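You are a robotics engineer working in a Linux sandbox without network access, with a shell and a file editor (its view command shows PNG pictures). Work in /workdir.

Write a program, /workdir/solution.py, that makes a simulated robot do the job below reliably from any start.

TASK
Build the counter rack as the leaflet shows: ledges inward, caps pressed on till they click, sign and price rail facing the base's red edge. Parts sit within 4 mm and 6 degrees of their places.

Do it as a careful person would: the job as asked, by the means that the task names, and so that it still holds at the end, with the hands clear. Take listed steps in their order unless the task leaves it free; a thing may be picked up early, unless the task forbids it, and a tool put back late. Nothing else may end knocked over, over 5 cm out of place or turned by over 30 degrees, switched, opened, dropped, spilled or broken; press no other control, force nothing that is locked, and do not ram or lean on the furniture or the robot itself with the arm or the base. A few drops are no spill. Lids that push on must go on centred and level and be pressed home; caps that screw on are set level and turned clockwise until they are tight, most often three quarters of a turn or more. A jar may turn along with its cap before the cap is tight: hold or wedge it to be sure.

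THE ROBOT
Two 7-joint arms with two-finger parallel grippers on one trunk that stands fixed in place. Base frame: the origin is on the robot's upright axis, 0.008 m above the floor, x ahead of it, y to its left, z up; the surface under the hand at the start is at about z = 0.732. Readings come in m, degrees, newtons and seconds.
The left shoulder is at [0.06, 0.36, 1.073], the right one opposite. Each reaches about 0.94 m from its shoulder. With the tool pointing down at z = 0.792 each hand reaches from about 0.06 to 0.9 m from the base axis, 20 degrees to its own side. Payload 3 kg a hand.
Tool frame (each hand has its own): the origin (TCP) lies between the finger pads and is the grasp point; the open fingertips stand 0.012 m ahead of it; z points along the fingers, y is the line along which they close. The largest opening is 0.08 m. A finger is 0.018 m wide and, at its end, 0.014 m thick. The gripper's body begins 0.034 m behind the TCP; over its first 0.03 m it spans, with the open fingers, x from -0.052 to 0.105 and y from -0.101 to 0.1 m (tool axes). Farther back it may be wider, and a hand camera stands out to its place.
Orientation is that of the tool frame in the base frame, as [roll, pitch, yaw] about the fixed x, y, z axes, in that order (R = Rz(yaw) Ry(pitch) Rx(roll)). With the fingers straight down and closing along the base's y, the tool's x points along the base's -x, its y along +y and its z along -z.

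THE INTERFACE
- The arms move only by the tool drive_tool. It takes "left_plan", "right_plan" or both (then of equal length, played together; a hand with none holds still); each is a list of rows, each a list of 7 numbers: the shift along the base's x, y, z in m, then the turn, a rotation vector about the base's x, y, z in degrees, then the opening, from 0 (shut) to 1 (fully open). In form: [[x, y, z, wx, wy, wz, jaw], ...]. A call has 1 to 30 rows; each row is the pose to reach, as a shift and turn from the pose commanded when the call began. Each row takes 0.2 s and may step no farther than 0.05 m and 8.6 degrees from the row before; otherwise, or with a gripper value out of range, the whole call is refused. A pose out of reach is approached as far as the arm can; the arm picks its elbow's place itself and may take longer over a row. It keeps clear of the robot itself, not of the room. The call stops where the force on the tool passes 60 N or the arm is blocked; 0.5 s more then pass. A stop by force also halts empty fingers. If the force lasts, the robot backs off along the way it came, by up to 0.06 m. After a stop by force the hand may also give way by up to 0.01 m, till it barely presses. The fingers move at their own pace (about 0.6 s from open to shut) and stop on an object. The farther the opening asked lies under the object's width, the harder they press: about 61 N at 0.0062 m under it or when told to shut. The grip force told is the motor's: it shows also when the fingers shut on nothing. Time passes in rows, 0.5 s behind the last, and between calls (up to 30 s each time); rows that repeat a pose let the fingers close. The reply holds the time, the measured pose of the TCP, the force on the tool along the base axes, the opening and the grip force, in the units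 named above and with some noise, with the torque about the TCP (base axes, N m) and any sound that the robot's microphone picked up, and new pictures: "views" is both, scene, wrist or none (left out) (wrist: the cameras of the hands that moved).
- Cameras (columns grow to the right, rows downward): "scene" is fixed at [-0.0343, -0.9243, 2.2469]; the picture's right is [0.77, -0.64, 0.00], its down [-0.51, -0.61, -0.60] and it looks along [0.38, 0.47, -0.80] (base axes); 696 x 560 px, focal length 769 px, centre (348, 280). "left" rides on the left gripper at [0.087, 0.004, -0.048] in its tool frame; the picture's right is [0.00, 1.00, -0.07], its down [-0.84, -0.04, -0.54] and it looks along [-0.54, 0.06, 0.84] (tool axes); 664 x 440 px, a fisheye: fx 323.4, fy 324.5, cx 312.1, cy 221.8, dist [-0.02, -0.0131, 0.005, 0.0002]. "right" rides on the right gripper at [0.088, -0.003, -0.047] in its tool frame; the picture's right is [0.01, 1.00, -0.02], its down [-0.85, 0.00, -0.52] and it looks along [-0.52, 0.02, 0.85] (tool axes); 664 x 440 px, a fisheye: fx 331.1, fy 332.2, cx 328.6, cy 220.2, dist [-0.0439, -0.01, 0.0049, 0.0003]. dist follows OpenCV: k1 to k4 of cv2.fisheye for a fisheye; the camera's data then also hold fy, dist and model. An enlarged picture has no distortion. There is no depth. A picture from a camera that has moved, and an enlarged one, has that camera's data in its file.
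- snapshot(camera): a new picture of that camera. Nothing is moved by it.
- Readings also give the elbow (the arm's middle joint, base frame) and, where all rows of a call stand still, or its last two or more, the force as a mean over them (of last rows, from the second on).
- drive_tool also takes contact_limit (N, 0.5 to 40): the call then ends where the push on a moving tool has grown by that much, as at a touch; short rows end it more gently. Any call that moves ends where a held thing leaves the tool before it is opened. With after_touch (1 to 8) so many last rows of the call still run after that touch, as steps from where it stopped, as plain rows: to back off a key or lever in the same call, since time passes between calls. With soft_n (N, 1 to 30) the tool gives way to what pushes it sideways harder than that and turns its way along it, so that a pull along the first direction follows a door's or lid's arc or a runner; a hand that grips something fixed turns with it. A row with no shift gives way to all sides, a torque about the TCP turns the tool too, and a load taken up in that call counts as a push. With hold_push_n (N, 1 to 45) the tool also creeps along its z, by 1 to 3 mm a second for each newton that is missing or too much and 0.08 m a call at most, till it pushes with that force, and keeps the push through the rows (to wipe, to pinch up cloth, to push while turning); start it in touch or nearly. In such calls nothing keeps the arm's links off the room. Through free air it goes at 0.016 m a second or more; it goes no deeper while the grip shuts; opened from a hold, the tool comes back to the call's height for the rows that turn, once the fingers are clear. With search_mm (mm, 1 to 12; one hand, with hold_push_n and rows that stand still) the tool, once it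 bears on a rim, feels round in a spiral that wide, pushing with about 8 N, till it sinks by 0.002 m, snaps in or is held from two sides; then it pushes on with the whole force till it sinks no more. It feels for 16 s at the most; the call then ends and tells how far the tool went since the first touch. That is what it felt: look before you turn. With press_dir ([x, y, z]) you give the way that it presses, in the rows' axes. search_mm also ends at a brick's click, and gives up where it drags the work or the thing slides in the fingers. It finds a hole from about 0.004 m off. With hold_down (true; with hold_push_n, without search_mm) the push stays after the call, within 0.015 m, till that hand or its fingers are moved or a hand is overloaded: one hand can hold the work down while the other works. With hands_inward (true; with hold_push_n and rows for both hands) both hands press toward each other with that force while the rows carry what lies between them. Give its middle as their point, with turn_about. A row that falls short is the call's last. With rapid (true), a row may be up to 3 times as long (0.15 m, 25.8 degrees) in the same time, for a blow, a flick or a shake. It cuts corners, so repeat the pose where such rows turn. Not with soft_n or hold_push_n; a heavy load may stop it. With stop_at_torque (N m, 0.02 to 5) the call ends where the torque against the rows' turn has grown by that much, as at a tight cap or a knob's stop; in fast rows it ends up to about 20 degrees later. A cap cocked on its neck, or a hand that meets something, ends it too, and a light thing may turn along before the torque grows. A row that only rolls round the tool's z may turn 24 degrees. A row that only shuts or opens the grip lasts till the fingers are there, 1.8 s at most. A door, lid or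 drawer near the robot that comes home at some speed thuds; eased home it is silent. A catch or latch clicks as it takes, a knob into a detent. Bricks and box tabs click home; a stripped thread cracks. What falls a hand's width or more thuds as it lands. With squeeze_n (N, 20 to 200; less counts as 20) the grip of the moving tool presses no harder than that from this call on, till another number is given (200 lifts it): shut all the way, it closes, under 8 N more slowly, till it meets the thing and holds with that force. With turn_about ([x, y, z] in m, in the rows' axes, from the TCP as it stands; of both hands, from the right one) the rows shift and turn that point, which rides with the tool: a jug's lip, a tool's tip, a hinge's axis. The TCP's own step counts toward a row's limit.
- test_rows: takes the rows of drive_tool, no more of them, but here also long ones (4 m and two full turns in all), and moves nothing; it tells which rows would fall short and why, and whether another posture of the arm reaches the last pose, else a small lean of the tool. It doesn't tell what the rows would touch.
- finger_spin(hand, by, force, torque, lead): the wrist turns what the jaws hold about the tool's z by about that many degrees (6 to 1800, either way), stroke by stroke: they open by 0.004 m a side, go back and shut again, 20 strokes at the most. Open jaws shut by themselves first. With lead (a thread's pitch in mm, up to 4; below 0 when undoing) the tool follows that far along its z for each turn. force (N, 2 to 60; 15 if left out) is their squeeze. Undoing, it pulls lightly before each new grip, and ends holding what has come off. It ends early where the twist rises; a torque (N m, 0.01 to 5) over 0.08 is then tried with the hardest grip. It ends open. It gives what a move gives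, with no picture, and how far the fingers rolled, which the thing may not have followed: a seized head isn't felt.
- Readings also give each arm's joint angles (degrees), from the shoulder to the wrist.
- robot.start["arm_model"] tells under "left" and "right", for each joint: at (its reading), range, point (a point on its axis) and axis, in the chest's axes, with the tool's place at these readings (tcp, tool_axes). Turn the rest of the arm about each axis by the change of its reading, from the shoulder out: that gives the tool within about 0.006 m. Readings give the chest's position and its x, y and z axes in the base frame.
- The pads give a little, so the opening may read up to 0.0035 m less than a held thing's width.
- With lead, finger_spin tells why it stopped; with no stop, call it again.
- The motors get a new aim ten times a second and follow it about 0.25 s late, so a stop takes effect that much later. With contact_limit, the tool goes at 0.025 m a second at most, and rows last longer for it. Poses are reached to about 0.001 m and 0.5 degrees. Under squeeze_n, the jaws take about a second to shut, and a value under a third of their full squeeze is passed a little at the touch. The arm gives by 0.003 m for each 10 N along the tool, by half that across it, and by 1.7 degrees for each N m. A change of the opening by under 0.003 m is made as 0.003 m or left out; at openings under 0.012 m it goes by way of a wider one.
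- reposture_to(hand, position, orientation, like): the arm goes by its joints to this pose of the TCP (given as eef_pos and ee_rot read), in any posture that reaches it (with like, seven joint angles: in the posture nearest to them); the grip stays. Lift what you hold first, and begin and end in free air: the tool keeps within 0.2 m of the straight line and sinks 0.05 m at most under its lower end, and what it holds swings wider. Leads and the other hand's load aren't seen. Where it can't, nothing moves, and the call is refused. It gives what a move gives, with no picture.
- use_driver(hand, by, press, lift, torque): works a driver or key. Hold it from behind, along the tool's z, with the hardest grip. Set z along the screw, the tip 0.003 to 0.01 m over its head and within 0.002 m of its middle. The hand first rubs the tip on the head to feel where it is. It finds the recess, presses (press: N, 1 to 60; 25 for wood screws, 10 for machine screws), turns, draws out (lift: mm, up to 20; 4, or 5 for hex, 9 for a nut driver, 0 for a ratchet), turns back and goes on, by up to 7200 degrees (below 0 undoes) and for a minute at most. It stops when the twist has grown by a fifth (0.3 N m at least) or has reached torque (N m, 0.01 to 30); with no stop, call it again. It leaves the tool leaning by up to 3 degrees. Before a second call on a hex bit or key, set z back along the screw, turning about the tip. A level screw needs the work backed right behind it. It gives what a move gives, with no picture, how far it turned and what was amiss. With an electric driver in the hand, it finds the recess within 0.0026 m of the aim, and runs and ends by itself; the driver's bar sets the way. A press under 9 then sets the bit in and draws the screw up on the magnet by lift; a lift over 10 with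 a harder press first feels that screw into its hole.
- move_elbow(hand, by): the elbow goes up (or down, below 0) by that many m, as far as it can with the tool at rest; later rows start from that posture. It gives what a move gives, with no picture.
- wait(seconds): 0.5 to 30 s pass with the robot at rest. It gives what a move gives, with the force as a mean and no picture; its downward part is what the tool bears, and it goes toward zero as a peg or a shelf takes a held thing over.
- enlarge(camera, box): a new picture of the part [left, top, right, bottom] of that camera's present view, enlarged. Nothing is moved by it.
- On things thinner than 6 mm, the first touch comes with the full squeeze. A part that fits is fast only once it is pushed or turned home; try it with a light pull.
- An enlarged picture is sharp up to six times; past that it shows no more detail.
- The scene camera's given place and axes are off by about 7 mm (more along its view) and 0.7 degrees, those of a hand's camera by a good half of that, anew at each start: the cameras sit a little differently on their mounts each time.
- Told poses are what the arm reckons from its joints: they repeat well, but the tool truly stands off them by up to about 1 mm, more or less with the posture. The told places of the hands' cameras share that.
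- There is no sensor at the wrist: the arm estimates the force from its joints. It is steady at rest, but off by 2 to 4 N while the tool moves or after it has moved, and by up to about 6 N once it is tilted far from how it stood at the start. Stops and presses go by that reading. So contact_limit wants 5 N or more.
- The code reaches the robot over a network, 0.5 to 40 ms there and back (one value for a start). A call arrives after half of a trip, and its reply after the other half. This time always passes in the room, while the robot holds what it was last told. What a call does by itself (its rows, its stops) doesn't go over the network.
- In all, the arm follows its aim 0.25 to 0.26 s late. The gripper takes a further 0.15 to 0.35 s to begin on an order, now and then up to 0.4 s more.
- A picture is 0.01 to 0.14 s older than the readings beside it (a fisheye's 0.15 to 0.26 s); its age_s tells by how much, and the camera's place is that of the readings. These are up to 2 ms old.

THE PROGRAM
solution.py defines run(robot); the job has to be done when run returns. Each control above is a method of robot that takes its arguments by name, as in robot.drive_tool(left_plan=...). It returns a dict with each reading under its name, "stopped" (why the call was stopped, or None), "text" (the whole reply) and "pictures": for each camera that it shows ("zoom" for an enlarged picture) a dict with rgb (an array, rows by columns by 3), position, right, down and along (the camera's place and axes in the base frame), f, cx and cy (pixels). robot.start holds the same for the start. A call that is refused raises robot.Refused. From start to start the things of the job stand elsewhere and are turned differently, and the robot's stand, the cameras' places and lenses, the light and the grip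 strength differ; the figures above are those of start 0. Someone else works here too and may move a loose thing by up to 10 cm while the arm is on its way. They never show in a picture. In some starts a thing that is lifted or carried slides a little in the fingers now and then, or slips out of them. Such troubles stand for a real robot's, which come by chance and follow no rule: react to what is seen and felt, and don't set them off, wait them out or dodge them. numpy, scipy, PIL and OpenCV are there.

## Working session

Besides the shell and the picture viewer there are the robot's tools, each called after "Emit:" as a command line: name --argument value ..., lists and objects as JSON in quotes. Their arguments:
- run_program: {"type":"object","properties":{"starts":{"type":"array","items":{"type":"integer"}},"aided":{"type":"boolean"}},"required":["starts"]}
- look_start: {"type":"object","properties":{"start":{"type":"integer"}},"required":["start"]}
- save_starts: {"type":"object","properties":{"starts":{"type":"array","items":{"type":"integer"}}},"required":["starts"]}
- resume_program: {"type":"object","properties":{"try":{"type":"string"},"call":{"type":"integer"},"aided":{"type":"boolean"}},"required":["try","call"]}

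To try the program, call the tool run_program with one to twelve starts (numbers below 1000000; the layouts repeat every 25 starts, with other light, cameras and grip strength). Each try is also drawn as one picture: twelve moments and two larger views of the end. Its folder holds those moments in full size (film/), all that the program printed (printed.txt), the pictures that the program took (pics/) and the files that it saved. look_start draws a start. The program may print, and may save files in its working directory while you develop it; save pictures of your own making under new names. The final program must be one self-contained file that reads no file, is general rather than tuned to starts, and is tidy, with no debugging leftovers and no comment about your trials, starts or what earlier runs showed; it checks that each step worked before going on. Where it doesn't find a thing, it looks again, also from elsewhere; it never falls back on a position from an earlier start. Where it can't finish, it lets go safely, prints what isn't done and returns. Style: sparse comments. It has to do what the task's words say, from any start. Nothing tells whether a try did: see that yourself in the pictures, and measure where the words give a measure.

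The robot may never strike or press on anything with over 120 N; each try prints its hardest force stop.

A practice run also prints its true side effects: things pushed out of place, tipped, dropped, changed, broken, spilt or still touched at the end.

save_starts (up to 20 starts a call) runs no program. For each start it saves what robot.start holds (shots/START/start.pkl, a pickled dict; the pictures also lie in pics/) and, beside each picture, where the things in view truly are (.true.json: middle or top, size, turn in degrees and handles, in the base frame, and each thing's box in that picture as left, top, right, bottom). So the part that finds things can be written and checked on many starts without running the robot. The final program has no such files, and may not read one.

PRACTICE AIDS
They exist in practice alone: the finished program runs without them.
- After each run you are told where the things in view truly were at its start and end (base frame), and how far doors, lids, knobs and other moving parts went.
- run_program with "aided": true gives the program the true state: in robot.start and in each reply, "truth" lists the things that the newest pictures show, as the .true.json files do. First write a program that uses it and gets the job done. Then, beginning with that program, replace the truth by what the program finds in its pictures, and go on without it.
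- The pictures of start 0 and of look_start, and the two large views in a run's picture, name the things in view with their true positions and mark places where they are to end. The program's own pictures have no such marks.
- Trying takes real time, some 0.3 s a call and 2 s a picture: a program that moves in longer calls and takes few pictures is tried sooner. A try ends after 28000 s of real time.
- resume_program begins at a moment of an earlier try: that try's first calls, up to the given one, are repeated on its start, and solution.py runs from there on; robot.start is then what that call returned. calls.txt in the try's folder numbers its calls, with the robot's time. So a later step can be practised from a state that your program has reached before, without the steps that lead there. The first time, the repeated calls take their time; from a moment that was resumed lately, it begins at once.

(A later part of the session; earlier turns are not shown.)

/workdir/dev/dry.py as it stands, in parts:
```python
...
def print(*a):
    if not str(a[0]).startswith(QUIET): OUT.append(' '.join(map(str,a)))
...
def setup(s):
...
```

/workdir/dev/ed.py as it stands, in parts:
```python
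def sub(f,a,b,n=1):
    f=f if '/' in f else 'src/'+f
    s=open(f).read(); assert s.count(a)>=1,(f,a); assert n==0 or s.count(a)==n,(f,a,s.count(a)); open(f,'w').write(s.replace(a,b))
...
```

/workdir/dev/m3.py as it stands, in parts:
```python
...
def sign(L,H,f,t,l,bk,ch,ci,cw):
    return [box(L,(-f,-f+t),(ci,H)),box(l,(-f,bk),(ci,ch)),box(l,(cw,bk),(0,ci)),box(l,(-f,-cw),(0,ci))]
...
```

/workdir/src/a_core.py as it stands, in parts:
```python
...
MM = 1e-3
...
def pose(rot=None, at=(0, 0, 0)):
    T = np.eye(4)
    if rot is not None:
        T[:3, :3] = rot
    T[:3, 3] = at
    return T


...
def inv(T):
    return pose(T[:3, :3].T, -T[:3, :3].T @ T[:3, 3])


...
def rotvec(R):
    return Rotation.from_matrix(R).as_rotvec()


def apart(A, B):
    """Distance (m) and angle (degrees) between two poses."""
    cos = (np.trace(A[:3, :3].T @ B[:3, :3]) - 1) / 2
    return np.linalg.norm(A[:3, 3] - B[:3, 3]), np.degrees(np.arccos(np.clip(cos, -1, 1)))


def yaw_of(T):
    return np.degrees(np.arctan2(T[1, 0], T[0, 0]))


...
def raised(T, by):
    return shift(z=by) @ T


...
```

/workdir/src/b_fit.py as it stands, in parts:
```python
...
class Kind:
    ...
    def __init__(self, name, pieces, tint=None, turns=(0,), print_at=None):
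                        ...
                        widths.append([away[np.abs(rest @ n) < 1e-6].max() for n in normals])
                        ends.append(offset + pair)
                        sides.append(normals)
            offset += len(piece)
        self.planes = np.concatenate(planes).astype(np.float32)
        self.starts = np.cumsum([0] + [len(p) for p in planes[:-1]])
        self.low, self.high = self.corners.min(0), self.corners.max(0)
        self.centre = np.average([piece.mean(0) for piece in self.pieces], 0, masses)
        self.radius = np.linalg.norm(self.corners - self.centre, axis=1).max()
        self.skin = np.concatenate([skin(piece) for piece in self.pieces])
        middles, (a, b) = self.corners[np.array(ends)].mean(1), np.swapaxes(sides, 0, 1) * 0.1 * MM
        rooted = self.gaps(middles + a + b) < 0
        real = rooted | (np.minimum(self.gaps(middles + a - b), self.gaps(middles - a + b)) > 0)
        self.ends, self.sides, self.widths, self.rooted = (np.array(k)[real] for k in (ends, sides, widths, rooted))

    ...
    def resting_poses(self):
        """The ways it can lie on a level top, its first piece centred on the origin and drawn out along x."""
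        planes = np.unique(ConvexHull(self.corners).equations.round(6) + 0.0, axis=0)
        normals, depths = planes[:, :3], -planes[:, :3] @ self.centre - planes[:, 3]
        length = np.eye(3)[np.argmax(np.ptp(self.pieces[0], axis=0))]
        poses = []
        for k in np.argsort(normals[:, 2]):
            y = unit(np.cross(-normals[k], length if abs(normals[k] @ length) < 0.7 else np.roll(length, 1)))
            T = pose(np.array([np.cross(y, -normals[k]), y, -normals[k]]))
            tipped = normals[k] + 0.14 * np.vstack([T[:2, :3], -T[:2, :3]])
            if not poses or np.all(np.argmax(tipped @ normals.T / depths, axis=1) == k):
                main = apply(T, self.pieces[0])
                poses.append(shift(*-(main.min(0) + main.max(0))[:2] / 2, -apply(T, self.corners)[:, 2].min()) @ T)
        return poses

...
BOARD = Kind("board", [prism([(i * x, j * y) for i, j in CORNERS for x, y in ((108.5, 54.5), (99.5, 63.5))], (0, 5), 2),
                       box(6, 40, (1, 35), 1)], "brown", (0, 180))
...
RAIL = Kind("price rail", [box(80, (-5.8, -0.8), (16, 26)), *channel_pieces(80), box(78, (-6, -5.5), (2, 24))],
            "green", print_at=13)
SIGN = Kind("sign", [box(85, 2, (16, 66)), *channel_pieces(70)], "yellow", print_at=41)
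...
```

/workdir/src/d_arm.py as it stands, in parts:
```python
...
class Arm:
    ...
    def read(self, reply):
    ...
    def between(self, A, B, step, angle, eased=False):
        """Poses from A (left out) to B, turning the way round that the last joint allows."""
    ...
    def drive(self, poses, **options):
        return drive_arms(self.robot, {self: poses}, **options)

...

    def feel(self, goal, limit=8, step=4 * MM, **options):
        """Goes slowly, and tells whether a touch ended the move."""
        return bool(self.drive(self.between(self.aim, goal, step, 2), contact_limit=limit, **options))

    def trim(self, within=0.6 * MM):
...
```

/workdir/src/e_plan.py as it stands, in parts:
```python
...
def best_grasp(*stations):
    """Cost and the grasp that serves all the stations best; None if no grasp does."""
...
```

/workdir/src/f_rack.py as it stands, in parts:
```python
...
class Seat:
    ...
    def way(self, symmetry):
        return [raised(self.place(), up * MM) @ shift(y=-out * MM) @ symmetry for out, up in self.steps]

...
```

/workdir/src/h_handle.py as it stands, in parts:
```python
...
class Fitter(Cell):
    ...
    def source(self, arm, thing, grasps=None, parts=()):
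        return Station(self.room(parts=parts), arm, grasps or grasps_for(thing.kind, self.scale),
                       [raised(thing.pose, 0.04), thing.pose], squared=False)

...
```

```bash
cd /workdir && cat src/h_handle.py src/j_job.py
```

```text
# ---------------------------------------------------------------- handling

class Fitter(Cell):
    """Takes, passes, sets down and mounts parts."""

    def source(self, arm, thing, grasps=None, parts=()):
        return Station(self.room(parts=parts), arm, grasps or grasps_for(thing.kind, self.scale),
                       [raised(thing.pose, 0.04), thing.pose], squared=False)

    def targets(self, arm, grasps, seats, leeway=0.0):
        room = self.room()
        return [(Station(room, arm, grasps, seat.way(symmetry), leeway=leeway), seat, symmetry)
                for seat in seats for symmetry in seat.kind.symmetries]

    def seize(self, arm, thing, grasp):
        """Shuts the fingers on the thing, after a last look at it."""
        expected = thing.pose
        self.travel(arm, raised(thing.pose, 0.04) @ grasp.tool)
        if not self.confirm([self.glance(arm, thing.corners)], thing):
            thing.lost = True
            raise Trouble(f"a {thing.kind.name} is not where it was")
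        if apart(thing.pose, expected)[1] > 10:
            raise Trouble(f"a {thing.kind.name} stands another way round")
        tool = thing.pose @ grasp.tool
        arm.jaw = opening(grasp.width, self.room().finger_gap(raised(tool, 2 * MM), opening(grasp.width, True)) > 2.9 * MM)
        arm.go(raised(tool, 0.024))
        arm.trim(0.7 * MM)
        blocked = arm.feel(tool, step=5 * MM) and apart(arm.pose, tool)[0] > 2.5 * MM
        if not blocked:
            arm.set_jaw(0.0)
            print('   width %.1f %.1f'%(arm.width*1e3,grasp.width*1e3))
            if max(MM, 0.6 * grasp.width - 3 * MM) < arm.width < grasp.width + 4.5 * MM:
                return
            arm.set_jaw(opening(max(grasp.width, arm.width)))
        thing.lost = True
        arm.go(raised(arm.aim, 0.04))
        raise Trouble(f"the fingers missed a {thing.kind.name}")

    def take(self, arm, thing, grasp):
        self.seize(arm, thing, grasp)
        lying = tilt_of(thing.pose) > 20
        arm.take_hold(thing, grasp)
        arm.go(raised(arm.aim, 0.035), step=8 * MM)
        if lying:
            self.check_grip(arm, [self.glance(arm, thing.corners)], rolled=True)

    def check_grip(self, arm, views, rolled=False):
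        """Measures how the thing sits between the fingers."""
        thing, tool, others = arm.held, arm.pose, self.besides(arm.held)
        play = 0.4 * len(views) ** 2
        worth, best = best_fit(views, [thing.moved(thing.pose)], (play, 0.25, play, 0.25, play, 0.25), others, 2.5 * MM, tool)
        each=[support([view], [best], others) for view in views]
        if min(each) < 0.8:
            guesses = [thing.moved(tool @ shift(x * MM, 0, z * MM) @ turn(EY, pitch) @ arm.grip)
                       for x, z, pitch in itertools.product((-6, 0, 6), (0, 5), range(-15, 16, 5))]
            if rolled:
                guesses += [thing.turned(thing.kind.length, roll) for roll in range(-60, 61, 15)]
            play = 3 if rolled else 0.25
            slid_worth, slid = best_fit(views, guesses, (4, play, 4, 2 * play, 4, play), others, 4 * MM, tool)
            print('   slid?',round(slid_worth,2))
            if slid_worth > worth + 0.1:
                worth, best = slid_worth, slid
        D=inv(tool)@best.pose@inv(arm.grip);print('   grip %.2f'%worth,np.array(each),D[:3,3]*1e3,np.degrees(rotvec(D[:3,:3])))
        if worth > CLEAR:
            arm.grip, thing.pose = inv(tool) @ best.pose, best.pose

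    def bring(self, arm, seat, symmetry, k):
        return seat.way(symmetry)[k] @ inv(arm.grip)

    def line_up(self, arm):
        """Measures the rack and the held thing against each other."""
        near, far = self.watch(arm, np.vstack([self.rack.corners, arm.held.corners]))
        before=self.rack.base.pose;aim=far.pose
        worth = self.rack.track([near], self.things, 2.5 * MM)
        self.rack.register(far, self.things)
        print('   track %.2f %.2f'%(worth,support([far],self.rack.things[:5],self.things)),(self.rack.base.pose-before)[:2,3]*1e3,round(apart(self.rack.base.pose,before)[1],2),round(apart(aim,far.pose)[1],2))
        if max(worth, support([far], self.rack.things[:5], self.things)) < CLEAR:
            raise Trouble("the rack has moved")
        self.rack.take_up_play([near, far], self.things)
        self.check_grip(arm, [near, far])

    def insert(self, arm, seat, symmetry, passed):
        """Brings the held thing along the seat's way, lining it up before each narrow place."""
        for k in range(len(seat.steps) - 1):
            if k == 0 or seat.steps[k][0] == seat.steps[k - 1][0]:
                self.line_up(arm)
                if not best_grasp(Station(self.room(), arm, [arm.hold], seat.way(symmetry), leeway=1.5 * MM))[1]:
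                    raise Trouble(f"the {seat.name} has shifted in the fingers")
                arm.go(self.bring(arm, seat, symmetry, k))
                arm.trim()
            passed.append(self.bring(arm, seat, symmetry, k))
            goal = self.bring(arm, seat, symmetry, k + 1)
            touches = sum(1 for _ in itertools.takewhile(bool, (arm.feel(goal) and apart(arm.pose, goal)[0] > 2.5 * MM for _ in range(2))))
            D=inv(seat.way(symmetry)[k+1])@arm.held.pose;print('   leg',k,touches,D[:3,3]*1e3,np.degrees(rotvec(D[:3,:3])),arm.force)
            if touches == 2:
                raise Trouble(f"the {seat.name} does not go in")

    def press_home(self, arm):
        """Presses down, harder and harder, till a click is heard."""
        top = arm.aim
        while not arm.heard_click and arm.force[2] < 48 and (top - arm.pose)[2, 3] < 5 * MM and apart(top, arm.aim)[0] < 0.04:
            if arm.drive([raised(arm.aim, -2.5 * MM)]):
                break
        print('   pressed',arm.heard_click,arm.force,(top-arm.pose)[2,3]*1e3)
        arm.go(top, step=6 * MM)
        return arm.heard_click

    def press_with_tips(self, arm, cap):
        tool = pose(arm.aim[:3, :3], cap.frame(z=16)[:3, 3]) @ shift(z=-12 * MM)
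        arm.set_jaw(0.0)
        arm.go(raised(tool, 0.012))
        arm.feel(tool, step=2 * MM)
        self.press_home(arm)
        arm.go(raised(tool, 0.04))
        arm.open_wide()

    def mount(self, arm, seat, symmetry):
        thing, passed = arm.held, []
        self.travel(arm, self.bring(arm, seat, symmetry, 0))
        arm.heard = ""
        try:
            self.insert(arm, seat, symmetry, passed)
            if thing.kind is CAP:
                self.press_home(arm)
            arm.let_go()
        finally:
            arm.go(*passed[::-1], step=0.012)
        seat.thing, thing.pose = thing, seat.place() @ symmetry
        if thing.kind is CAP and not arm.heard_click:
            self.press_with_tips(arm, thing)
        near, far = self.watch(arm, self.rack.corners)
        self.rack.register(far, self.things)
        if not self.check_seat([near, far], seat) and not self.check_seat(self.check_rack(3), seat):
            seat.thing, thing.lost = None, True
            raise Trouble(f"the {seat.name} does not sit right")

    def meeting_spots(self):
        """Points in the air over the bench for passing things, each with a cost."""
        base, spots = self.rack.base, []
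        for x, y, z in itertools.product((0.56, 0.64), (-0.24, -0.12, 0, 0.12, 0.24), (0.2, 0.33)):
            spot = np.array([x, y, self.bench.level + z])
            over_rack = np.all(np.abs(base.local(spot)[:2]) < (0.14, 0.19))
            if self.bench.margin(spot) > 0.05 and (z > 0.3 or not over_rack):
                spots.append((spot, over_rack + z))
        return spots

    def plan_passing(self, giver, hold, seats):
        """Cost, the other hand's grasp and where they can meet; a grasp that can mount the thing comes first."""
        taker = self.other(giver)
        grasps = [grasp for grasp in grasps_for(seats[0].kind, self.scale) if np.allclose(grasp.tool, inv(grasp.grip))]
        meeting = Meeting(self.meeting_spots(), giver, hold, taker, grasps)
        cost, grasp = min((best_grasp(target, meeting) for target, _, _ in self.targets(taker, grasps, seats)), key=first)
        if not grasp:
            cost, grasp = best_grasp(meeting)
            cost += 10
        return cost, grasp, meeting

    def pass_over(self, giver, seats):
        taker, thing, room = self.other(giver), giver.held, self.room()
        _, grasp, meeting = self.plan_passing(giver, giver.hold, seats)
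        for _, place in meeting.ranked(grasp) if grasp else []:
            tools = place @ inv(giver.grip), place @ grasp.tool
            if (room.arm_gap(giver, tools[0]) >= AMPLE and room.arm_gap(taker, tools[1]) >= AMPLE
                    and Room(giver.limbs(tools[0])).hand_gap(taker, tools[1]) >= AMPLE
                    and Room(taker.limbs(tools[1])).hand_gap(giver, tools[0]) >= AMPLE):
                break
        else:
            raise Trouble(f"the hands can't pass a {thing.kind.name}")
        print('pass',place[:3,3],tools[0][:3,2],tools[1][:3,2],grasp.tool[:3,3]*1e3)
        self.park(taker)
        self.follow(giver, tools[0])
        taker.jaw = opening(grasp.width, True)
        self.follow(taker, tools[1] @ shift(z=-0.05))
        self.check_grip(giver, self.look_together(giver, thing.corners), rolled=True)
        tool = thing.pose @ grasp.tool
        taker.go(tool @ shift(z=-0.03))
        taker.trim()
        if not taker.feel(tool) or apart(taker.pose, tool)[0] < 3 * MM:
            taker.set_jaw(0.0)
        print('   width %.1f %.1f'%(taker.width*1e3,grasp.width*1e3),taker.force)
        leaver = taker
        if not taker.jaw and abs(taker.width - grasp.width) < 3 * MM:
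            taker.take_hold(thing, grasp)
            leaver = giver
        leaver.let_go()
        leaver.go(leaver.aim @ shift(z=-0.05), step=0.012)
        self.park(leaver)
        if leaver is taker:
            raise Trouble(f"the other hand missed the {thing.kind.name}")

    def free_places(self, thing, attitude, keep_clear=(), clearance=0.021):
        """Poses for the thing on bare bench, those close to other things and to the thing itself first."""
        chart = Chart(*IN_REACH, 2 * MM)
        free = np.ones(chart.shape, np.uint8)
        for points in [*keep_clear, *(other.corners for other in self.besides(thing))]:
            cv2.fillConvexPoly(free, cv2.convexHull(np.int32(chart.pixel(points).round())), 0)
        space = ndimage.distance_transform_edt(np.pad(free, 1))[1:-1, 1:-1] * chart.step
        space = np.float32(np.minimum(space, self.bench.margin(chart.xy)))
        spots, places = chart.xy[::4, ::4][space[::4, ::4] > clearance], []
        for yaw in range(0, 360, 15):
            T = turn(EZ, yaw) @ pose(attitude)
            outline = thing.moved(T).world(np.vstack([thing.kind.skin[::25], thing.kind.corners]))
            gaps = sample(space, chart.pixel(spots[:, None] + outline[:, :2]))
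            cost = 6 * gaps.mean(1) + np.linalg.norm(spots - thing.pose[:2, 3], axis=1) + 3e-4 * apart(T, thing.pose)[1]
            places += [(cost[k], shift(*spots[k], self.bench.level - outline[:, 2].min()) @ T)
                       for k in np.flatnonzero(gaps.min(1) > clearance)]
        return [place for _, place in sorted(places, key=first)]

    def set_down(self, arm, place):
        thing = arm.held
        self.travel(arm, raised(place, 0.04) @ inv(arm.grip))
        self.check_grip(arm, [self.glance(arm, thing.corners)])
        arm.feel(raised(place, 6 * MM) @ inv(arm.grip), step=5 * MM)
        arm.feel(raised(place, -0.5 * MM) @ inv(arm.grip), step=2 * MM)
        arm.let_go()
        arm.go(raised(arm.aim, 0.04), step=0.012)
        thing.pose = place
        if not self.confirm([self.glance(arm, thing.corners)], thing):
            thing.lost = True
            raise Trouble(f"a {thing.kind.name} did not stay as it was set down")


# ---------------------------------------------------------------- the job

def footprint(points):
    return cv2.convexHull(np.float32(points[:, :2] / MM))


def cross(a, b):
    return cv2.intersectConvexConvex(a, b)[0] > 0


class Job(Fitter):
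    def __init__(self, robot):
        super().__init__(robot)
        self.site = None

    def put_aside(self, thing, keep_clear, obstacles=()):
        """Moves a thing to bare bench from where the same hand can take it again."""
        room = self.room(thing, parts=obstacles)
        grasps = grasps_for(thing.kind, self.scale) if tilt_of(thing.pose) < 20 else lying_grasps(thing)
        attitude = max(thing.kind.resting_poses(), key=lambda T: T[2, :3] @ thing.pose[2, :3])[:3, :3]
        places = self.free_places(thing, attitude, keep_clear)
        for arm in self.arms[::1 if thing.kind in (BOARD, RAIL, SIGN) else -1]:
            _, grasp = best_grasp(self.source(arm, thing, grasps))
            for reach, place in itertools.product((0.7, 0.77), places if grasp else []):
                if np.linalg.norm(place[:2, 3] - arm.shoulder[:2]) < reach:
                    if best_grasp(Station(room, arm, [grasp], [raised(place, 0.04), place]))[0] < grasp.cost + 3:
                        print('aside',thing.kind.name,arm.hand,thing.pose[:2,3],place[:2,3])
                        self.take(arm, thing, grasp)
                        return self.set_down(arm, place)
        raise Trouble(f"there is no room to put a {thing.kind.name} aside")

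    def remoteness(self, centre):
        """What it costs the hands to build the rack there."""
        return sum((max(0, np.linalg.norm((centre - arm.shoulder)[:2]) - easy) / 0.02) ** 2
                   for arm, easy in zip(self.arms, (0.72, 0.685)))

    def plan_site(self):
        """Where to slide the base so that both hands reach it: its poses on the way and the ground it covers."""
        base, best = self.rack.base, (np.inf,)
        outline = base.world(box(0.103, 0.148, 0.0))
        others = [(thing.kind, footprint(thing.corners)) for thing in self.besides(*self.rack.things)]
        for x, y, bent in itertools.product(np.arange(0.56, 0.75, 0.005), np.arange(-0.12, 0.15, 0.005), (0, 1)):
            move = np.append((x, y) - base.pose[:2, 3], 0)
            cost = self.remoteness(base.pose[:3, 3] + move) + np.linalg.norm(move) + 2 * abs(move[1]) + 0.1 * bent
            if cost < best[0] and self.bench.margin(outline + move).min() > 0:
                moves = [0 * move, move * (1, 1 - bent, 1), move]
                ground = [np.vstack([base.corners + a, outline + b]) for a, b in zip(moves, moves[1:])]
                cost += sum({LONG: 1, SHORT: 1, CAP: 0.7, BOARD: 3}.get(kind, np.inf) for kind, hull in others
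                            if any(cross(hull, footprint(points)) for points in ground))
                if cost < best[0]:
                    best = cost, [pose(at=m) @ base.pose for m in moves], ground
        if best[0] == np.inf:
            raise Trouble("the base can't be brought within reach")
        return best[1:]

    def slide_base(self, way):
        base, room = self.rack.base, self.room(*self.rack.things)
        for arm in self.arms:
            grasps = [grasp for grasp in grasps_for(BASE, self.scale) if arm.side * base.pose[1, :3] @ grasp.tool[:3, 3] > 0]
            _, grasp = best_grasp(self.source(arm, base, grasps), Station(room, arm, grasps, way))
            if grasp:
                self.seize(arm, base, grasp)
        stops = [raised(way[0], 4 * MM), *(raised(T, 4 * MM) for T in way[1:]), way[-1]]
        moves = filled_in([way[0], *stops], 7 * MM) @ inv(way[0])
        holders = [arm for arm in self.arms if not arm.jaw]
        base.lost = True
        if not holders or drive_arms(self.robot, {arm: moves @ arm.aim for arm in holders}):
            raise Trouble("the base does not slide")
        base.lost = False
        for thing in self.rack.things:
            thing.pose = moves[-1] @ thing.pose
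        for arm in holders:
            arm.let_go()
            arm.go(raised(arm.aim, 0.04))
            arm.lookout = None
        self.check_rack()

    def prepare_site(self):
        """Clears the base's way and the space round it, and slides it within reach of both hands."""
        base = self.rack.base
        way, ground = self.plan_site()
        built = finished_rack(base.moved(way[-1])).things[:-2]
        print('base',base.pose[:2,3],[T[:2,3] for T in way[1:]],round(self.remoteness(way[-1][:3,3]),1))
        in_way = [thing for thing in self.loose if any(cross(footprint(thing.corners), footprint(k)) for k in ground)
                  or self.shut_in(thing, built)]
        for thing in sorted(in_way, key=lambda thing: (-thing.radius, thing.centre[1])):
            self.put_aside(thing, [*ground, built[0].world(box(0.11, 0.17, 0.0))], built)
        self.slide_base(way)
        if apart(base.pose, way[-1])[0] < 0.012:
            self.site = base.pose

    def shut_in(self, thing, built):
        """Whether the rack would stand too close to the thing to take it."""
        if np.linalg.norm(thing.centre - built[0].centre) > 0.35:
            return False
        arm, grasps = self.nearer_arm(thing.centre), grasps_for(thing.kind, self.scale)
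        costs = [best_grasp(Station(self.room(self.rack.base, parts=parts), arm, grasps,
                                    [raised(thing.pose, 0.04), thing.pose], squared=False))[0] for parts in ([], built)]
        return costs[1] > costs[0] + 1.2

    def choose(self, seats):
        """The next part to take, and how: arm, thing, grasp and the seats that it is meant for."""
        things, plans = [thing for thing in self.loose if thing.kind is seats[0].kind], {}
        if not things:
            raise Trouble(f"there is no {seats[0].kind.name} in sight")
        for arm in self.arms:
            sources = [self.source(arm, thing) for thing in things]
            for target, seat, _ in self.targets(arm, sources[0].grasps, seats):
                for i, source in enumerate(sources):
                    cost, grasp = best_grasp(target, source)
                    if cost < plans.get((i, seats.index(seat)), [np.inf])[0]:
                        plans[i, seats.index(seat)] = cost, arm, things[i], grasp, [seat]
        costs = [[plans.get((i, j), [99])[0] for j in range(len(seats))] for i in range(len(things))]
        print('   costs',np.round(costs,1).tolist())
        chosen = [plans[pair] for pair in zip(*linear_sum_assignment(costs)) if pair in plans and plans[pair][0] < 9]
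        if chosen:
            return min(chosen, key=lambda plan: np.linalg.norm(plan[2].centre - plan[1].shoulder))[1:]
        plans = [plan for arm in self.arms for thing in things for plan in self.indirect_plans(arm, thing, seats)]
        if not plans:
            raise Trouble(f"no hand can take a {seats[0].kind.name}")
        return *min(plans, key=first)[1:], seats

    def indirect_plans(self, arm, thing, seats):
        """Ways to take a thing that has to change its grip before it can be mounted."""
        cost, grasp = best_grasp(self.source(arm, thing))
        if grasp and tilt_of(thing.pose) < 50:
            yield cost, arm, thing, grasp
        elif grasps := lying_grasps(thing):
            source = self.source(arm, thing, grasps)
            costs = [(grasp.cost + source.effort[k] + source.crowding(k), grasp)
                     for k, grasp in enumerate(grasps) if source.effort[k] < np.inf]
            for cost, grasp in sorted(costs, key=first)[:40]:
                if cost < np.inf:
                    yield cost + min(self.plan_passing(arm, grasp, seats)[0], 30), arm, thing, grasp

    def change_grip(self, arm, seats):
        """Stands the held thing on the bench to take it anew, or else passes it to the other hand."""
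        thing, room = arm.held, self.room()
        if any(best_grasp(target)[0] < 7 for target, _, _ in self.targets(arm, grasps_for(thing.kind, self.scale), seats)):
            for clearance in (0.06, 0.03, 0.021) if arm.grip[2, 2] < -0.6 else ():
                for place in self.free_places(thing, np.eye(3), [self.rack.base.world(box(0.19, 0.23, 0.0))], clearance):
                    if (np.linalg.norm(place[:2, 3] - arm.shoulder[:2]) < 0.68
                            and best_grasp(Station(room, arm, [arm.hold], [raised(place, 0.04), place]))[1]):
                        print('regrasp',place[:2,3])
                        return self.set_down(arm, place)
        self.pass_over(arm, seats)

    def advance(self, seats):
        """Takes the next part, if none is held, and mounts it or changes the grip on it."""
        arm, meant = next((arm for arm in self.arms if arm.held), None), seats
        if not arm:
            arm, thing, grasp, meant = self.choose(seats)
            print(meant[0].name,arm.hand,thing.pose[:2,3],grasp.tool[:3,3]*1e3,grasp.tool[:3,2])
            self.take(arm, thing, grasp)
        cost, seat, symmetry = min(((best_grasp(target)[0], seat, symmetry) for target, seat, symmetry
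                                    in self.targets(arm, [arm.hold], meant, 1.2 * MM)), key=first)
        if cost < np.inf:
            self.mount(arm, seat, symmetry)
        else:
            self.change_grip(arm, seats)

    def recover(self):
        for arm in self.arms:
            if not arm.held and not arm.jaw:
                arm.let_go()
        if self.lost:
            self.search()
        elif self.site is not None:
            self.check_rack()

    def build(self):
        self.survey()
        setbacks = 0
        while seats := self.rack.open_seats():
            try:
                self.advance(seats) if self.site is not None else self.prepare_site()
            except Trouble as trouble:
                print('TROUBLE', trouble)
                setbacks += 1
                if setbacks > 8:
                    raise
                self.recover()
        views=self.check_rack(4)
        for seat in self.rack.seats: self.check_seat(views,seat)
        for arm in self.arms:
            self.park(arm)


def run(robot):
    Job(robot).build()
```

```bash
cd /workdir && cat dev/debug.py dev/dry.py dev/lib.py dev/ed.py dev/tr.py mk.sh; cat dev/meas.py | head -70
```

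```text
# ---- debug harness
import pickle,time,traceback
np.set_printoptions(precision=2,suppress=True,linewidth=170)
_run=run;LOG=[];VIEWS=[];JOB=[];CALLS=[0]
_init=Job.__init__
def _i(self,robot): _init(self,robot);JOB.append(self)
Job.__init__=_i
_look=Arm.look
def _l(self,*a,**k):
    v=_look(self,*a,**k);j=JOB[0]
    if len(LOG)==20:
        for e,w in zip(LOG,VIEWS): e['view'].update(pose=w.pose,eye=w.eye);w.cache={}
    d=dict(v.__dict__,cache={},blockers=[],rgb=cv2.imencode('.jpg',v.rgb,[cv2.IMWRITE_JPEG_QUALITY,97,cv2.IMWRITE_JPEG_SAMPLING_FACTOR,cv2.IMWRITE_JPEG_SAMPLING_FACTOR_444])[1])
    VIEWS.append(v) if len(VIEWS)<20 else 0
    LOG.append(dict(view=d,arms=[(a.pose,a.width) for a in j.arms],call=CALLS[0],by=[f.name for f in traceback.extract_stack()[-6:-1]],held=j.things.index(self.held) if self.held else None,grip=self.grip,
        things=[(t.kind.name,t.pose,t.scale,len(t.kind.skin)) for t in j.things]))
    return v
Arm.look=_l
class Spy:
    def __init__(self,robot): self._r=robot;self.start=robot.start;self.Refused=robot.Refused;self.f=open('trace.txt','w');self.truth=[];self.h='left'
    def __getattr__(self,name):
        def call(**k):
            r=getattr(self._r,name)(**k);CALLS[0]+=1
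            h=self.h='left' if 'left_plan' in k else 'right' if 'right_plan' in k else self.h
            extra=[l for l in r['text'].split('\n') if not l.startswith(('left_','right_','left joints','right joints','time_s','chest'))]
            if name!='enlarge': print(CALLS[0],name,r.get('time_s'),traceback.extract_stack()[-3].name,h,r.get(h+'_eef_pos'),r.get(h+'_contact_force'),r.get(h+'_gripper_width'),r.get('stopped'),' '.join(extra)[:300],file=self.f)
            if 'heard' in r['text']: print('  HEARD',re.findall('heard.*',r['text']))
            if r.get('truth'): self.truth.append((CALLS[0],r['truth']))
            return r
        return call
_print=print
def print(*a,**k):
    if 'file' in k: _print(*a,**k)
    else: _print('[%d/%d]'%(CALLS[0],len(LOG)),*a,**k)
def run(robot):
    spy=Spy(robot);t0=time.time();c0=time.process_time()
    try: _run(spy)
    except Exception: print(traceback.format_exc()[-1500:])
    pickle.dump(dict(log=LOG,truth=spy.truth),open('log.pkl','wb'));spy.f.close()
    _print('\n'*3000,'\nreal %.0f cpu %.0f mem %d'%(time.time()-t0,time.process_time()-c0,__import__('resource').getrusage(0).ru_maxrss/1024))
# kinematic dry run of the planner: python3 dev/dry.py 0 26 2 ...
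exec(open('dev/lib.py').read())
import builtins,os
QUIET=('   width','   leg','   pressed')+(() if os.environ.get('V') else ('   costs',))
OUT=[]
def print(*a):
    if not str(a[0]).startswith(QUIET): OUT.append(' '.join(map(str,a)))
def drive_arms(robot,plans,**o):
    for a,p in plans.items():
        if len(p):
            q=[a.aim,*p];assert max(apart(A,B)[0] for A,B in zip(q,q[1:]))<.05 and max(apart(A,B)[1] for A,B in zip(q,q[1:]))<8.6
            a.aim=a.told=p[-1];ROWS[0]+=len(p)*.2+.5
        a.width=a.jaw or WIDTH[0]
    return None
ROWS=[0];WIDTH=[0]
Arm.rest_for=lambda s,*a:None
Arm.look=lambda s,*a:type('V',(),{})()
Arm.heard_click=True
Cell.look_together=lambda s,a,p:[0,0]
Cell.confirm=lambda *a:True
Cell.check_seat=lambda *a:True
Rack.track=lambda *a:1
Rack.register=Rack.take_up_play=Fitter.check_grip=lambda *a,**k:None
Fitter.line_up=lambda s,a:s.watch(a,None)
_seize=Fitter.seize
def seize(s,a,t,g): WIDTH[0]=g.width;_seize(s,a,t,g)
Fitter.seize=seize
_pp=Fitter.plan_passing
def pp(*a):
    r=_pp(*a)
    if r[1]: WIDTH[0]=r[1].width
    return r
Fitter.plan_passing=pp
def setup(s):
    f=f'data/{s}_lay.pkl'
    if not os.path.exists(f):
        V,z,_,_=data(s);T=things_of(s);base=T[0];stock=T+find_leaflet(V,base);P=[t for t in T if t.kind is POST]
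        stock.append(Thing(POST_STAND,upright(*np.mean([p.pose[:2,3] for p in P],0),z,yaw_of(P[0].pose)),base.scale))
        stock+=[Thing(POST_CUP if t.kind is POST else SIGN_STAND,t.pose,base.scale) for t in T if t.kind in(POST,RAIL,SIGN)]
        pickle.dump(([(t.kind.name,t.pose,t.scale,len(t.kind.skin)) for t in stock],z,find_bench(V,z,T[1:]).sides),open(f,'wb'))
    L,z,sides=pickle.load(open(f,'rb'));j=Job(Fake());j.stock=[Thing(kind_of(n,k),T,c) for n,T,c,k in L]
    j.bench=Bench(z,sides);j.scale=j.stock[0].scale;j.rack=Rack(j.stock[0]);j.survey=lambda:None
    return j
def plan_pic(j):
    ch=Chart((.35,-.9),(1.05,.7),2.5*MM);im=np.uint8(np.dstack([(j.bench.margin(ch.xy)>0)*90+130]*3))
    col={'red':(70,70,70),'pale':(255,255,255),'blue':(200,50,0),'orange':(0,120,255),'brown':(40,110,150),'black':(0,0,0),'green':(0,160,0),'yellow':(0,220,220),None:(170,170,170)}
    for t in sorted(j.things,key=lambda t:(t.kind.tint is not None,t.centre[2])): cv2.fillConvexPoly(im,cv2.convexHull(np.int32(ch.pixel(t.corners).round())),col[t.kind.tint])
    return im[::-1,::-1]
if __name__=='__main__' and sys.argv[0].endswith('dry.py'):
  for s in sys.argv[1:]:
    j=setup(s);OUT.clear();ROWS[0]=0;t0=time.time();a=plan_pic(j)
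    try:
        try: j.prepare_site()
        finally: cv2.imwrite(f'pics/dry{s}.png',np.hstack([a,plan_pic(j)]))
        if not os.environ.get('SITE'):
            while seats:=j.rack.open_seats():
                j.advance(seats);assert len(OUT)<120
    except Trouble as e: OUT.append('TROUBLE %s'%e)
    keep=[o for o in OUT if os.environ.get('V') or o.startswith(('base','TROU','pass','regr','sign'))]
    builtins.print('==',s,'cpu %.0f moves %.0f'%(time.time()-t0,ROWS[0]),'aside',[o.split()[1]+('L' if 'left' in o else '') for o in OUT if o.startswith('aside')],*keep,sep='\n' if os.environ.get('V') else ' ',flush=True)
import sys,pickle,time,glob
for f in sorted(glob.glob('src/*.py')): exec(compile(open(f).read(),f,'exec'))
np.set_printoptions(precision=2,suppress=True,linewidth=170)
_m=open('dev/meas.py').read()
exec(_m[_m.index('def overlay'):_m.index('def measure')]+_m[_m.index('def data'):])
ALLK=[BASE,POST,LONG,SHORT,BOARD,CAP,RAIL,SIGN,LEAFLET,POST_STAND,POST_CUP,SIGN_STAND]
def kind_of(n,k): return min([K for K in ALLK if K.name==n],key=lambda K:abs(len(K.skin)-k))
class Log:
    def __init__(s,run):
        D=pickle.load(open(f'runs/{run}/log.pkl','rb'));s.L=D['log'];s.truth=dict(D['truth'])
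    def view(s,i):
        v=View.__new__(View);v.__dict__=dict(s.L[i]['view'],cache={});v.rgb=cv2.imdecode(v.rgb,1);return v
    def things(s,i): return [Thing(kind_of(n,k),T,c) for n,T,c,k in s.L[i]['things']]
class Fake:
    Refused=RuntimeError
    def __init__(s,n=0): s.start=pickle.load(open(f'shots/{n}/start.pkl','rb'))
def sub(f,a,b,n=1):
    f=f if '/' in f else 'src/'+f
    s=open(f).read(); assert s.count(a)>=1,(f,a); assert n==0 or s.count(a)==n,(f,a,s.count(a)); open(f,'w').write(s.replace(a,b))
def cut(f,a,b,new):
    f=f if '/' in f else 'src/'+f
    s=open(f).read(); i=s.index(a); j=s.index(b,i) if b else len(s); open(f,'w').write(s[:i]+new+s[j:])
import pickle,sys,numpy as np
D=pickle.load(open(f'runs/{sys.argv[1]}/log.pkl','rb'))
print(len(D['truth']), D['truth'][0][1][:1])
last=None
for c,t in D['truth']:
    m=[(np.round(x.get('centre'),3).tolist()) for x in t if sys.argv[2] in x['name']]
    if m and m!=last: print(c,m); last=m
cat src/*.py dev/debug.py > solution.py && python3 -c "import solution"
import sys,pickle,time
for f in ('a_core','b_fit','c_find'): exec(open(f'src/{f}.py').read())
np.set_printoptions(precision=2,suppress=True,linewidth=170)

def load(run,M,sel=lambda p:True):
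    L=pickle.load(open(f'runs/{run}/log.pkl','rb')); out=[]
    for p in L:
        if p['zoom'] and sel(p) and p['hand']!='scene':
            h=p['hand'];v=View(p,h,tool=pose(p['poses'][h][1],p['poses'][h][0]));v.correct(M[h]);v.tag=p['tag'];v.hand=h;v.poses={k:pose(q[1],q[0]) for k,q in p['poses'].items()};out.append(v)
    return out
def views_of(path):
    out=[]
    for d in pickle.load(open(path,'rb')):
        v=View.__new__(View);v.__dict__=d;v.cache={};out.append(v)
    return out
def overlay(view,things,others=(),size=660,crop=True,pts=None):
    ms=[Marks(view,t,[*things,*others],spacing=3) for t in things]
    uv=np.concatenate([m.uv for m in ms]) if pts is None else view.project(pts)
    if crop and len(uv):
        lo,hi=uv.min(0)-12,uv.max(0)+12
    else: lo,hi=np.zeros(2),view.size
    k=size/max(hi-lo)
    im=cv2.warpAffine(view.rgb[...,::-1],np.array([[k,0,-lo[0]*k],[0,k,-lo[1]*k]]),(size,size),flags=cv2.INTER_CUBIC)
    for m in ms:
        for p,o,s in zip((m.uv-lo)*k,m.step,m.step):
            cv2.circle(im,tuple(np.round(p*8).astype(int)),6,(0,255,0) if o else (255,255,0) if s else (255,0,255),-1,cv2.LINE_AA,3)
    return im
def sheet(ims,out='pics/m1.png',cols=3):
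    ims=list(ims)
    while len(ims)%cols: ims.append(np.zeros_like(ims[0]))
    cv2.imwrite(out,np.vstack([np.hstack(ims[i:i+cols]) for i in range(0,len(ims),cols)]))
def measure(views,build,dims,poses,free,stages=(4,2,1,.6,.4,.4),dspread=2,fixed=(),tint=None):
    names=[k for k in dims if k not in fixed]; nd=len(names); nf=len(free)
    x=np.zeros(nd+nf*len(poses)+3*len(views))
    spread=np.array([dspread*MM]*nd+[(.01 if k<3 else .1) for k in free]*len(poses)+[.3*MM]*3*len(views))
    base=[v.pose.copy() for v in views]
    def get(x):
        d=dict(dims)
        for k,v in zip(names,x): d[k]+=v/MM
        Ts=[]
        for i,T in enumerate(poses):
            v=np.zeros(6);v[list(free)]=x[nd+nf*i:nd+nf*(i+1)];Ts.append(T@twist(v))
        for i,v in enumerate(views):
            v.pose=shift(*x[nd+nf*len(poses)+3*i:][:3])@base[i]; v.eye=v.pose[:3,3]
        return d,Ts
    for st in stages:
        d,Ts=get(x); SHAPES['m']=Shape(build(**d),tint); th=[Thing('m',T) for T in Ts]
        pairs=[(i,Marks(v,t,th,5,4*(st<3))) for v in views for i,t in enumerate(th)]; pairs=[(i,m) for i,m in pairs if len(m.uv)]
        sizes=[np.maximum(st*MM*m.view.f[0]/m.depth,1.6) for _,m in pairs]
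        marks=[m.search(int(np.median(s)+2)) for (_,m),s in zip(pairs,sizes)]
        E=SHAPES['m'].ends
        def shifts(x):
            d,Ts=get(x);C=np.concatenate(build(**d))*MM
            return np.concatenate([m.shifts(apply(Ts[i],C[E[m.edge,0]]*(1-m.part[:,None])+C[E[m.edge,1]]*m.part[:,None])) for i,m in pairs])
        sp=spread.copy()
        if st>2: sp[:nd]*=.02
        x,cov=settle(marks,shifts,x,sp,[np.concatenate(sizes)*k for k in np.geomspace(.7,.25,8)])
    d,Ts=get(x); SHAPES['m']=Shape(build(**d),tint); th=[Thing('m',T) for T in Ts]
    print({k:'%.2f'%(d[k]/.979) for i,k in enumerate(names)})
    for t in th: print('  ',t.at*1e3,'yaw %.2f tilt %.2f'%(yaw_of(t.pose),tilt_of(t.pose)),'%.2f %d'%support(views,t,th))
    print('  view shifts',np.abs(x[nd+nf*len(poses):]).max()*1e3)
    return th
def data(s):
    D=pickle.load(open(f'data/{s}.pkl','rb'));V=[]
    for d in D['views']:
        v=View.__new__(View);v.__dict__=d;v.cache={};V.append(v)
    return V[:-1],D['z'],D['truth'],V[-1]
STARTS=[0,26,2,3,4,5,6,7,8,9,10,11]
KINDS={k.name:k for k in (BASE,POST,LONG,SHORT,BOARD,CAP,RAIL,SIGN)}
def things_of(s): return [Thing(KINDS[n],T,c) for n,T,c in pickle.load(open(f'data/{s}.pkl','rb'))['things']]
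```

```bash
cd /workdir && python3 - <<'E'
exec(open('dev/ed.py').read())
sub('b_fit.py',"""        length = np.eye(3)[np.argmax(np.ptp(self.pieces[0], axis=0))]
        poses = []""","""        length, poses = self.length, []""")
sub('b_fit.py',"""        self.radius = np.linalg""","""        self.length = np.eye(3)[np.argmax(np.ptp(self.pieces[0], axis=0))]
        self.radius = np.linalg""")
sub('h_handle.py',"""            touches = sum(1 for _ in itertools.takewhile(bool, (arm.feel(goal) and apart(arm.pose, goal)[0] > 2.5 * MM for _ in range(2))))
            D=inv(seat.way(symmetry)[k+1])@arm.held.pose;print('   leg',k,touches,D[:3,3]*1e3,np.degrees(rotvec(D[:3,:3])),arm.force)
            if touches == 2:
""","""            arrived = arm.reaches(goal) or print('   touch',arm.force,(arm.pose-goal)[:3,3]*1e3) or arm.reaches(goal)
            D=inv(seat.way(symmetry)[k+1])@arm.held.pose;print('   leg',k,D[:3,3]*1e3,np.degrees(rotvec(D[:3,:3])),arm.force)
            if not arrived:
""")
sub('d_arm.py',"""    def feel(self, goal, limit=8, step=4 * MM, **options):
        \"\"\"Goes slowly, and tells whether a touch ended the move.\"\"\"
        return bool(self.drive(self.between(self.aim, goal, step, 2), contact_limit=limit, **options))
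""","""    def reaches(self, goal, step=4 * MM):
        \"\"\"Feels its way to the goal; False if a touch ends the move short of it.\"\"\"
        touched = self.drive(self.between(self.aim, goal, step, 2), contact_limit=8)
        return not touched or apart(self.pose, goal)[0] < 2.5 * MM
""")
sub('h_handle.py',"""        blocked = arm.feel(tool, step=5 * MM) and apart(arm.pose, tool)[0] > 2.5 * MM
        if not blocked:
""","""        if arm.reaches(tool, 5 * MM):
""")
sub('h_handle.py',"arm.feel(tool, step=2 * MM)","arm.reaches(tool, 2 * MM)")
sub('h_handle.py',"if not taker.feel(tool) or apart(taker.pose, tool)[0] < 3 * MM:","if taker.reaches(tool):")
sub('h_handle.py',"arm.feel(raised(place, 6 * MM) @ inv(arm.grip), step=5 * MM)","arm.reaches(raised(place, 6 * MM) @ inv(arm.grip), 5 * MM)")
sub('h_handle.py',"arm.feel(raised(place, -0.5 * MM) @ inv(arm.grip), step=2 * MM)","arm.reaches(raised(place, -0.5 * MM) @ inv(arm.grip), 2 * MM)")
E
grep -n "feel" src/*.py; sh mk.sh; nproc; free -m; export OMP_NUM_THREADS=1; V=1 python3 dev/dry.py 26 | tail -60
```

```text
2
               total        used        free      shared  buff/cache   available
Mem:            3984         342        3311          13         551        3642
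Swap:              0           0           0
==
26
cpu 29 moves 623
aside
['long', 'long', 'short', 'cap']
base [0.76 0.09] [array([0.66, 0.02]), array([0.66, 0.02])] 1.6
aside long beam right [0.62 0.  ] [ 0.6  -0.36]
aside long beam right [0.55 0.02] [ 0.68 -0.38]
aside short beam right [ 0.82 -0.08] [ 0.74 -0.39]
aside cap right [ 0.67 -0.11] [ 0.7  -0.48]
   rack 1 [0. 0.] 0.0
   costs [[0.3, 0.3, 0.8, 0.3], [0.3, 0.3, 1.1, 0.3], [0.8, 0.8, 2.8, 2.3], [0.9, 0.6, 1.0, 0.6]]
post 1 right [ 0.8  -0.29] [  0.     0.   163.56] [ 0.  0. -1.]
   costs [[0.3, 1.1, 0.3], [0.8, 2.8, 2.3], [0.6, 1.0, 0.6]]
post 4 right [ 0.82 -0.35] [  0.     0.   163.56] [ 0.  0. -1.]
   costs [[0.8, 2.8], [0.6, 1.0]]
post 3 right [ 0.85 -0.26] [  2.39  -0.   166.08] [-0.34  0.   -0.94]
   costs [[0.8]]
post 2 right [ 0.88 -0.32] [ -1.81   0.   166.26] [ 0.26  0.   -0.97]
   costs [[5.6, 5.7], [4.2, 5.0], [5.0, 5.1], [3.0, 3.5]]
lower left beam right [ 0.74 -0.39] [-39.12   0.    27.87] [-0.42  0.   -0.91]
   costs [[5.6], [4.2], [5.0]]
lower right beam right [ 0.82 -0.18] [36.75  0.   30.06] [ 0.34 -0.   -0.94]
   costs [[2.1, 1.4], [2.5, 1.4], [2.1, 1.4], [2.1, 1.4]]
lower front beam right [ 0.66 -0.24] [-19.98   0.    24.65] [-0.5   0.   -0.87]
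   costs [[2.1], [2.1], [2.1]]
lower rear beam right [ 0.68 -0.38] [19.98  0.   24.65] [ 0.5  -0.   -0.87]
   costs [[0.0], [0.0]]
lower board left [0.67 0.49] [ 0.    0.   28.53] [ 0.  0. -1.]
   costs [[0.2, 0.2], [1.0, 1.0]]
upper left beam right [ 0.81 -0.12] [29.12  0.   20.59] [ 0.17 -0.   -0.98]
   costs [[0.2]]
upper right beam right [ 0.83 -0.22] [-0.61  0.   20.67] [ 0.09  0.   -1.  ]
   costs [[1.0, 0.6], [0.7, 0.4]]
upper front beam right [ 0.6  -0.36] [24.7  -0.   20.59] [-0.17  0.   -0.98]
   costs [[0.7]]
upper rear beam right [ 0.6  -0.22] [-23.48   0.    20.7 ] [ 0.  0. -1.]
   costs [[0.0]]
upper board left [0.64 0.31] [ 0.    0.   28.53] [ 0.  0. -1.]
   costs [[0.0, 0.1, 0.6, 0.0], [0.0, 0.1, 0.6, 0.0], [0.0, 0.1, 0.6, 0.0], [0.0, 0.1, 0.6, 0.0]]
cap 3 right [ 0.7  -0.48] [-0.   -1.22 17.66] [ 0.    0.17 -0.98]
   costs [[0.0, 0.1, 0.0], [0.0, 0.1, 0.0], [0.0, 0.1, 0.0]]
cap 4 right [ 0.7  -0.19] [ 0.    0.   15.32] [ 0.  0. -1.]
   costs [[0.0, 0.1], [0.0, 0.1]]
cap 1 right [ 0.73 -0.24] [ 0.    0.   15.32] [ 0.  0. -1.]
   costs [[0.1]]
cap 2 right [ 0.75 -0.31] [ 0.    0.   15.32] [ 0.  0. -1.]
   costs [[99]]
TROUBLE no hand can take a price rail
```

View /workdir/start0/pics/000_scene.png

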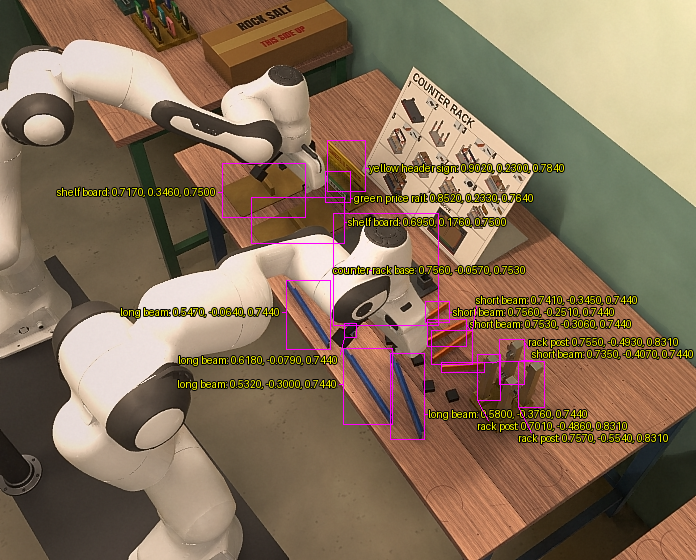

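```bash
cd /workdir && export OMP_NUM_THREADS=1; cat > dev/t.py <<'E'
exec(open('dev/dry.py').read())
import builtins;P=builtins.print
for s in STARTS:
    j=setup(s);a=j.arms[0]
    rail=[t for t in j.stock if t.kind is RAIL][0];sign=[t for t in j.stock if t.kind is SIGN][0]
    j.stock=[t for t in j.stock if t.kind is not BOARD]
    out=[]
    for t in (rail,sign):
        st=j.source(a,t);c,g=best_grasp(st)
        out+=[t.pose[:2,3],round(yaw_of(t.pose)),'d %.3f'%np.linalg.norm(t.pose[:2,3]-a.shoulder[:2]),'ok',int((st.effort<np.inf).sum()),'%.1f'%c]
        if t is rail: j.stock.remove(rail)
    P(s,*out,'gap',(inv(rail.pose)@sign.pose)[:3,3]*1e3)
E
python3 dev/t.py
```

```text
0 [0.85 0.23] -94 d 0.803 ok 1002 1.1 [0.9  0.23] -94 d 0.852 ok 353 3.5 gap [-0.84 49.35  0.  ]
26 [0.89 0.39] 70 d 0.830 ok 642 inf [0.94 0.37] 70 d 0.876 ok 158 3.7 gap [  0.12 -48.98   0.  ]
2 [0.84 0.39] -123 d 0.783 ok 1338 0.9 [0.88 0.36] -123 d 0.822 ok 835 0.9 gap [-0.87 47.16  0.  ]
3 [0.83 0.35] -89 d 0.767 ok 1451 1.1 [0.87 0.35] 91 d 0.811 ok 985 1.0 gap [ 0.81 44.17  0.  ]
4 [0.82 0.34] 89 d 0.759 ok 1481 inf [0.86 0.34] -91 d 0.805 ok 1075 0.8 gap [ -0.69 -45.29   0.  ]
5 [0.8 0.4] -83 d 0.741 ok 1686 1.1 [0.85 0.4 ] -83 d 0.791 ok 1218 0.5 gap [-0.11 49.95  0.  ]
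6 [0.81 0.33] -86 d 0.748 ok 1621 1.0 [0.86 0.34] -86 d 0.796 ok 1147 0.7 gap [ 0.44 48.48  0.  ]
7 [0.87 0.29] -83 d 0.809 ok 917 1.0 [0.92 0.28] 97 d 0.860 ok 278 3.7 gap [13.01 48.99  0.  ]
8 [0.86 0.22] -89 d 0.815 ok 839 1.1 [0.91 0.22] 91 d 0.861 ok 247 3.9 gap [ 0.38 46.4   0.  ]
9 [0.86 0.33] -89 d 0.804 ok 1033 1.1 [0.91 0.33] 91 d 0.855 ok 334 3.6 gap [ 0.5  50.28  0.  ]
10 [0.9  0.28] 58 d 0.846 ok 399 inf [0.94 0.26] 58 d 0.888 ok 84 4.2 gap [  1.11 -46.4    0.  ]
11 [0.88 0.22] -72 d 0.835 ok 505 1.8 [0.93 0.24] -72 d 0.879 ok 139 3.3 gap [ 0.12 49.7   0.  ]
```

```bash
cd /workdir && ls pics | head -50; ls runs; ls runs/001 runs/001/pics | head -40; du -sh runs/*
```

```text
a.png
dry0.png
dry10.png
dry11.png
dry2.png
dry26.png
dry3.png
dry4.png
dry5.png
dry6.png
dry7.png
dry8.png
dry9.png
m1.png
m2.png
002_start1
003_start1
004_start1
005_start1
006_start1
007_start1
008_start0
009_start10
009_start11
009_start2
009_start26
009_start3
009_start4
009_start5
009_start6
009_start7
009_start8
009_start9
010_start0
011_start0
012_start1
012_start2
012_start3
012_start4
012_start5
012_start6
012_start7
012_start8
013_start0
13M	runs/002_start1
34M	runs/003_start1
34M	runs/004_start1
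93M	runs/005_start1
6.1M	runs/006_start1
51M	runs/007_start1
40M	runs/008_start0
40M	runs/009_start10
41M	runs/009_start11
40M	runs/009_start2
41M	runs/009_start26
41M	runs/009_start3
39M	runs/009_start4
41M	runs/009_start5
41M	runs/009_start6
41M	runs/009_start7
42M	runs/009_start8
42M	runs/009_start9
97M	runs/010_start0
7.1M	runs/011_start0
38M	runs/012_start1
32M	runs/012_start2
36M	runs/012_start3
29M	runs/012_start4
35M	runs/012_start5
36M	runs/012_start6
57M	runs/012_start7
20M	runs/012_start8
6.2M	runs/013_start0ls: cannot access 'runs/001': No such file or directory
ls: cannot access 'runs/001/pics': No such file or directory
```

```bash
cd /workdir && ls runs/002_start1 runs/002_start1/pics | head -50; df -h /workdir | tail -1
```

```text
runs/002_start1:
calls.txt
film
film.png
pics
printed.txt
solution.py

runs/002_start1/pics:
000_left.json
000_left.png
000_right.json
000_right.png
000_scene.json
000_scene.png
001_zoom.json
001_zoom.png
002_zoom.json
002_zoom.png
003_zoom.json
003_zoom.png
004_zoom.json
004_zoom.png
005_zoom.json
005_zoom.png
006_zoom.json
006_zoom.png
007_zoom.json
007_zoom.png
008_zoom.json
008_zoom.png
009_zoom.json
009_zoom.png
010_zoom.json
010_zoom.png
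011_zoom.json
011_zoom.png
012_zoom.json
012_zoom.png
/dev/vda        252G  2.8G   79G   4% /
```

```bash
cd /workdir && python3 - <<'E'
import cv2,numpy as np,glob
ims=[cv2.resize(cv2.imread(f),(300,300)) for f in sorted(glob.glob('runs/009_start0/pics/*zoom.png'))[:20]]
cv2.imwrite('pics/m1.png',np.vstack([np.hstack(ims[i:i+5]) for i in range(0,20,5)]))
E
```

```text
Traceback (most recent call last):
  File "<stdin>", line 3, in <module>
ValueError: need at least one array to concatenate
```

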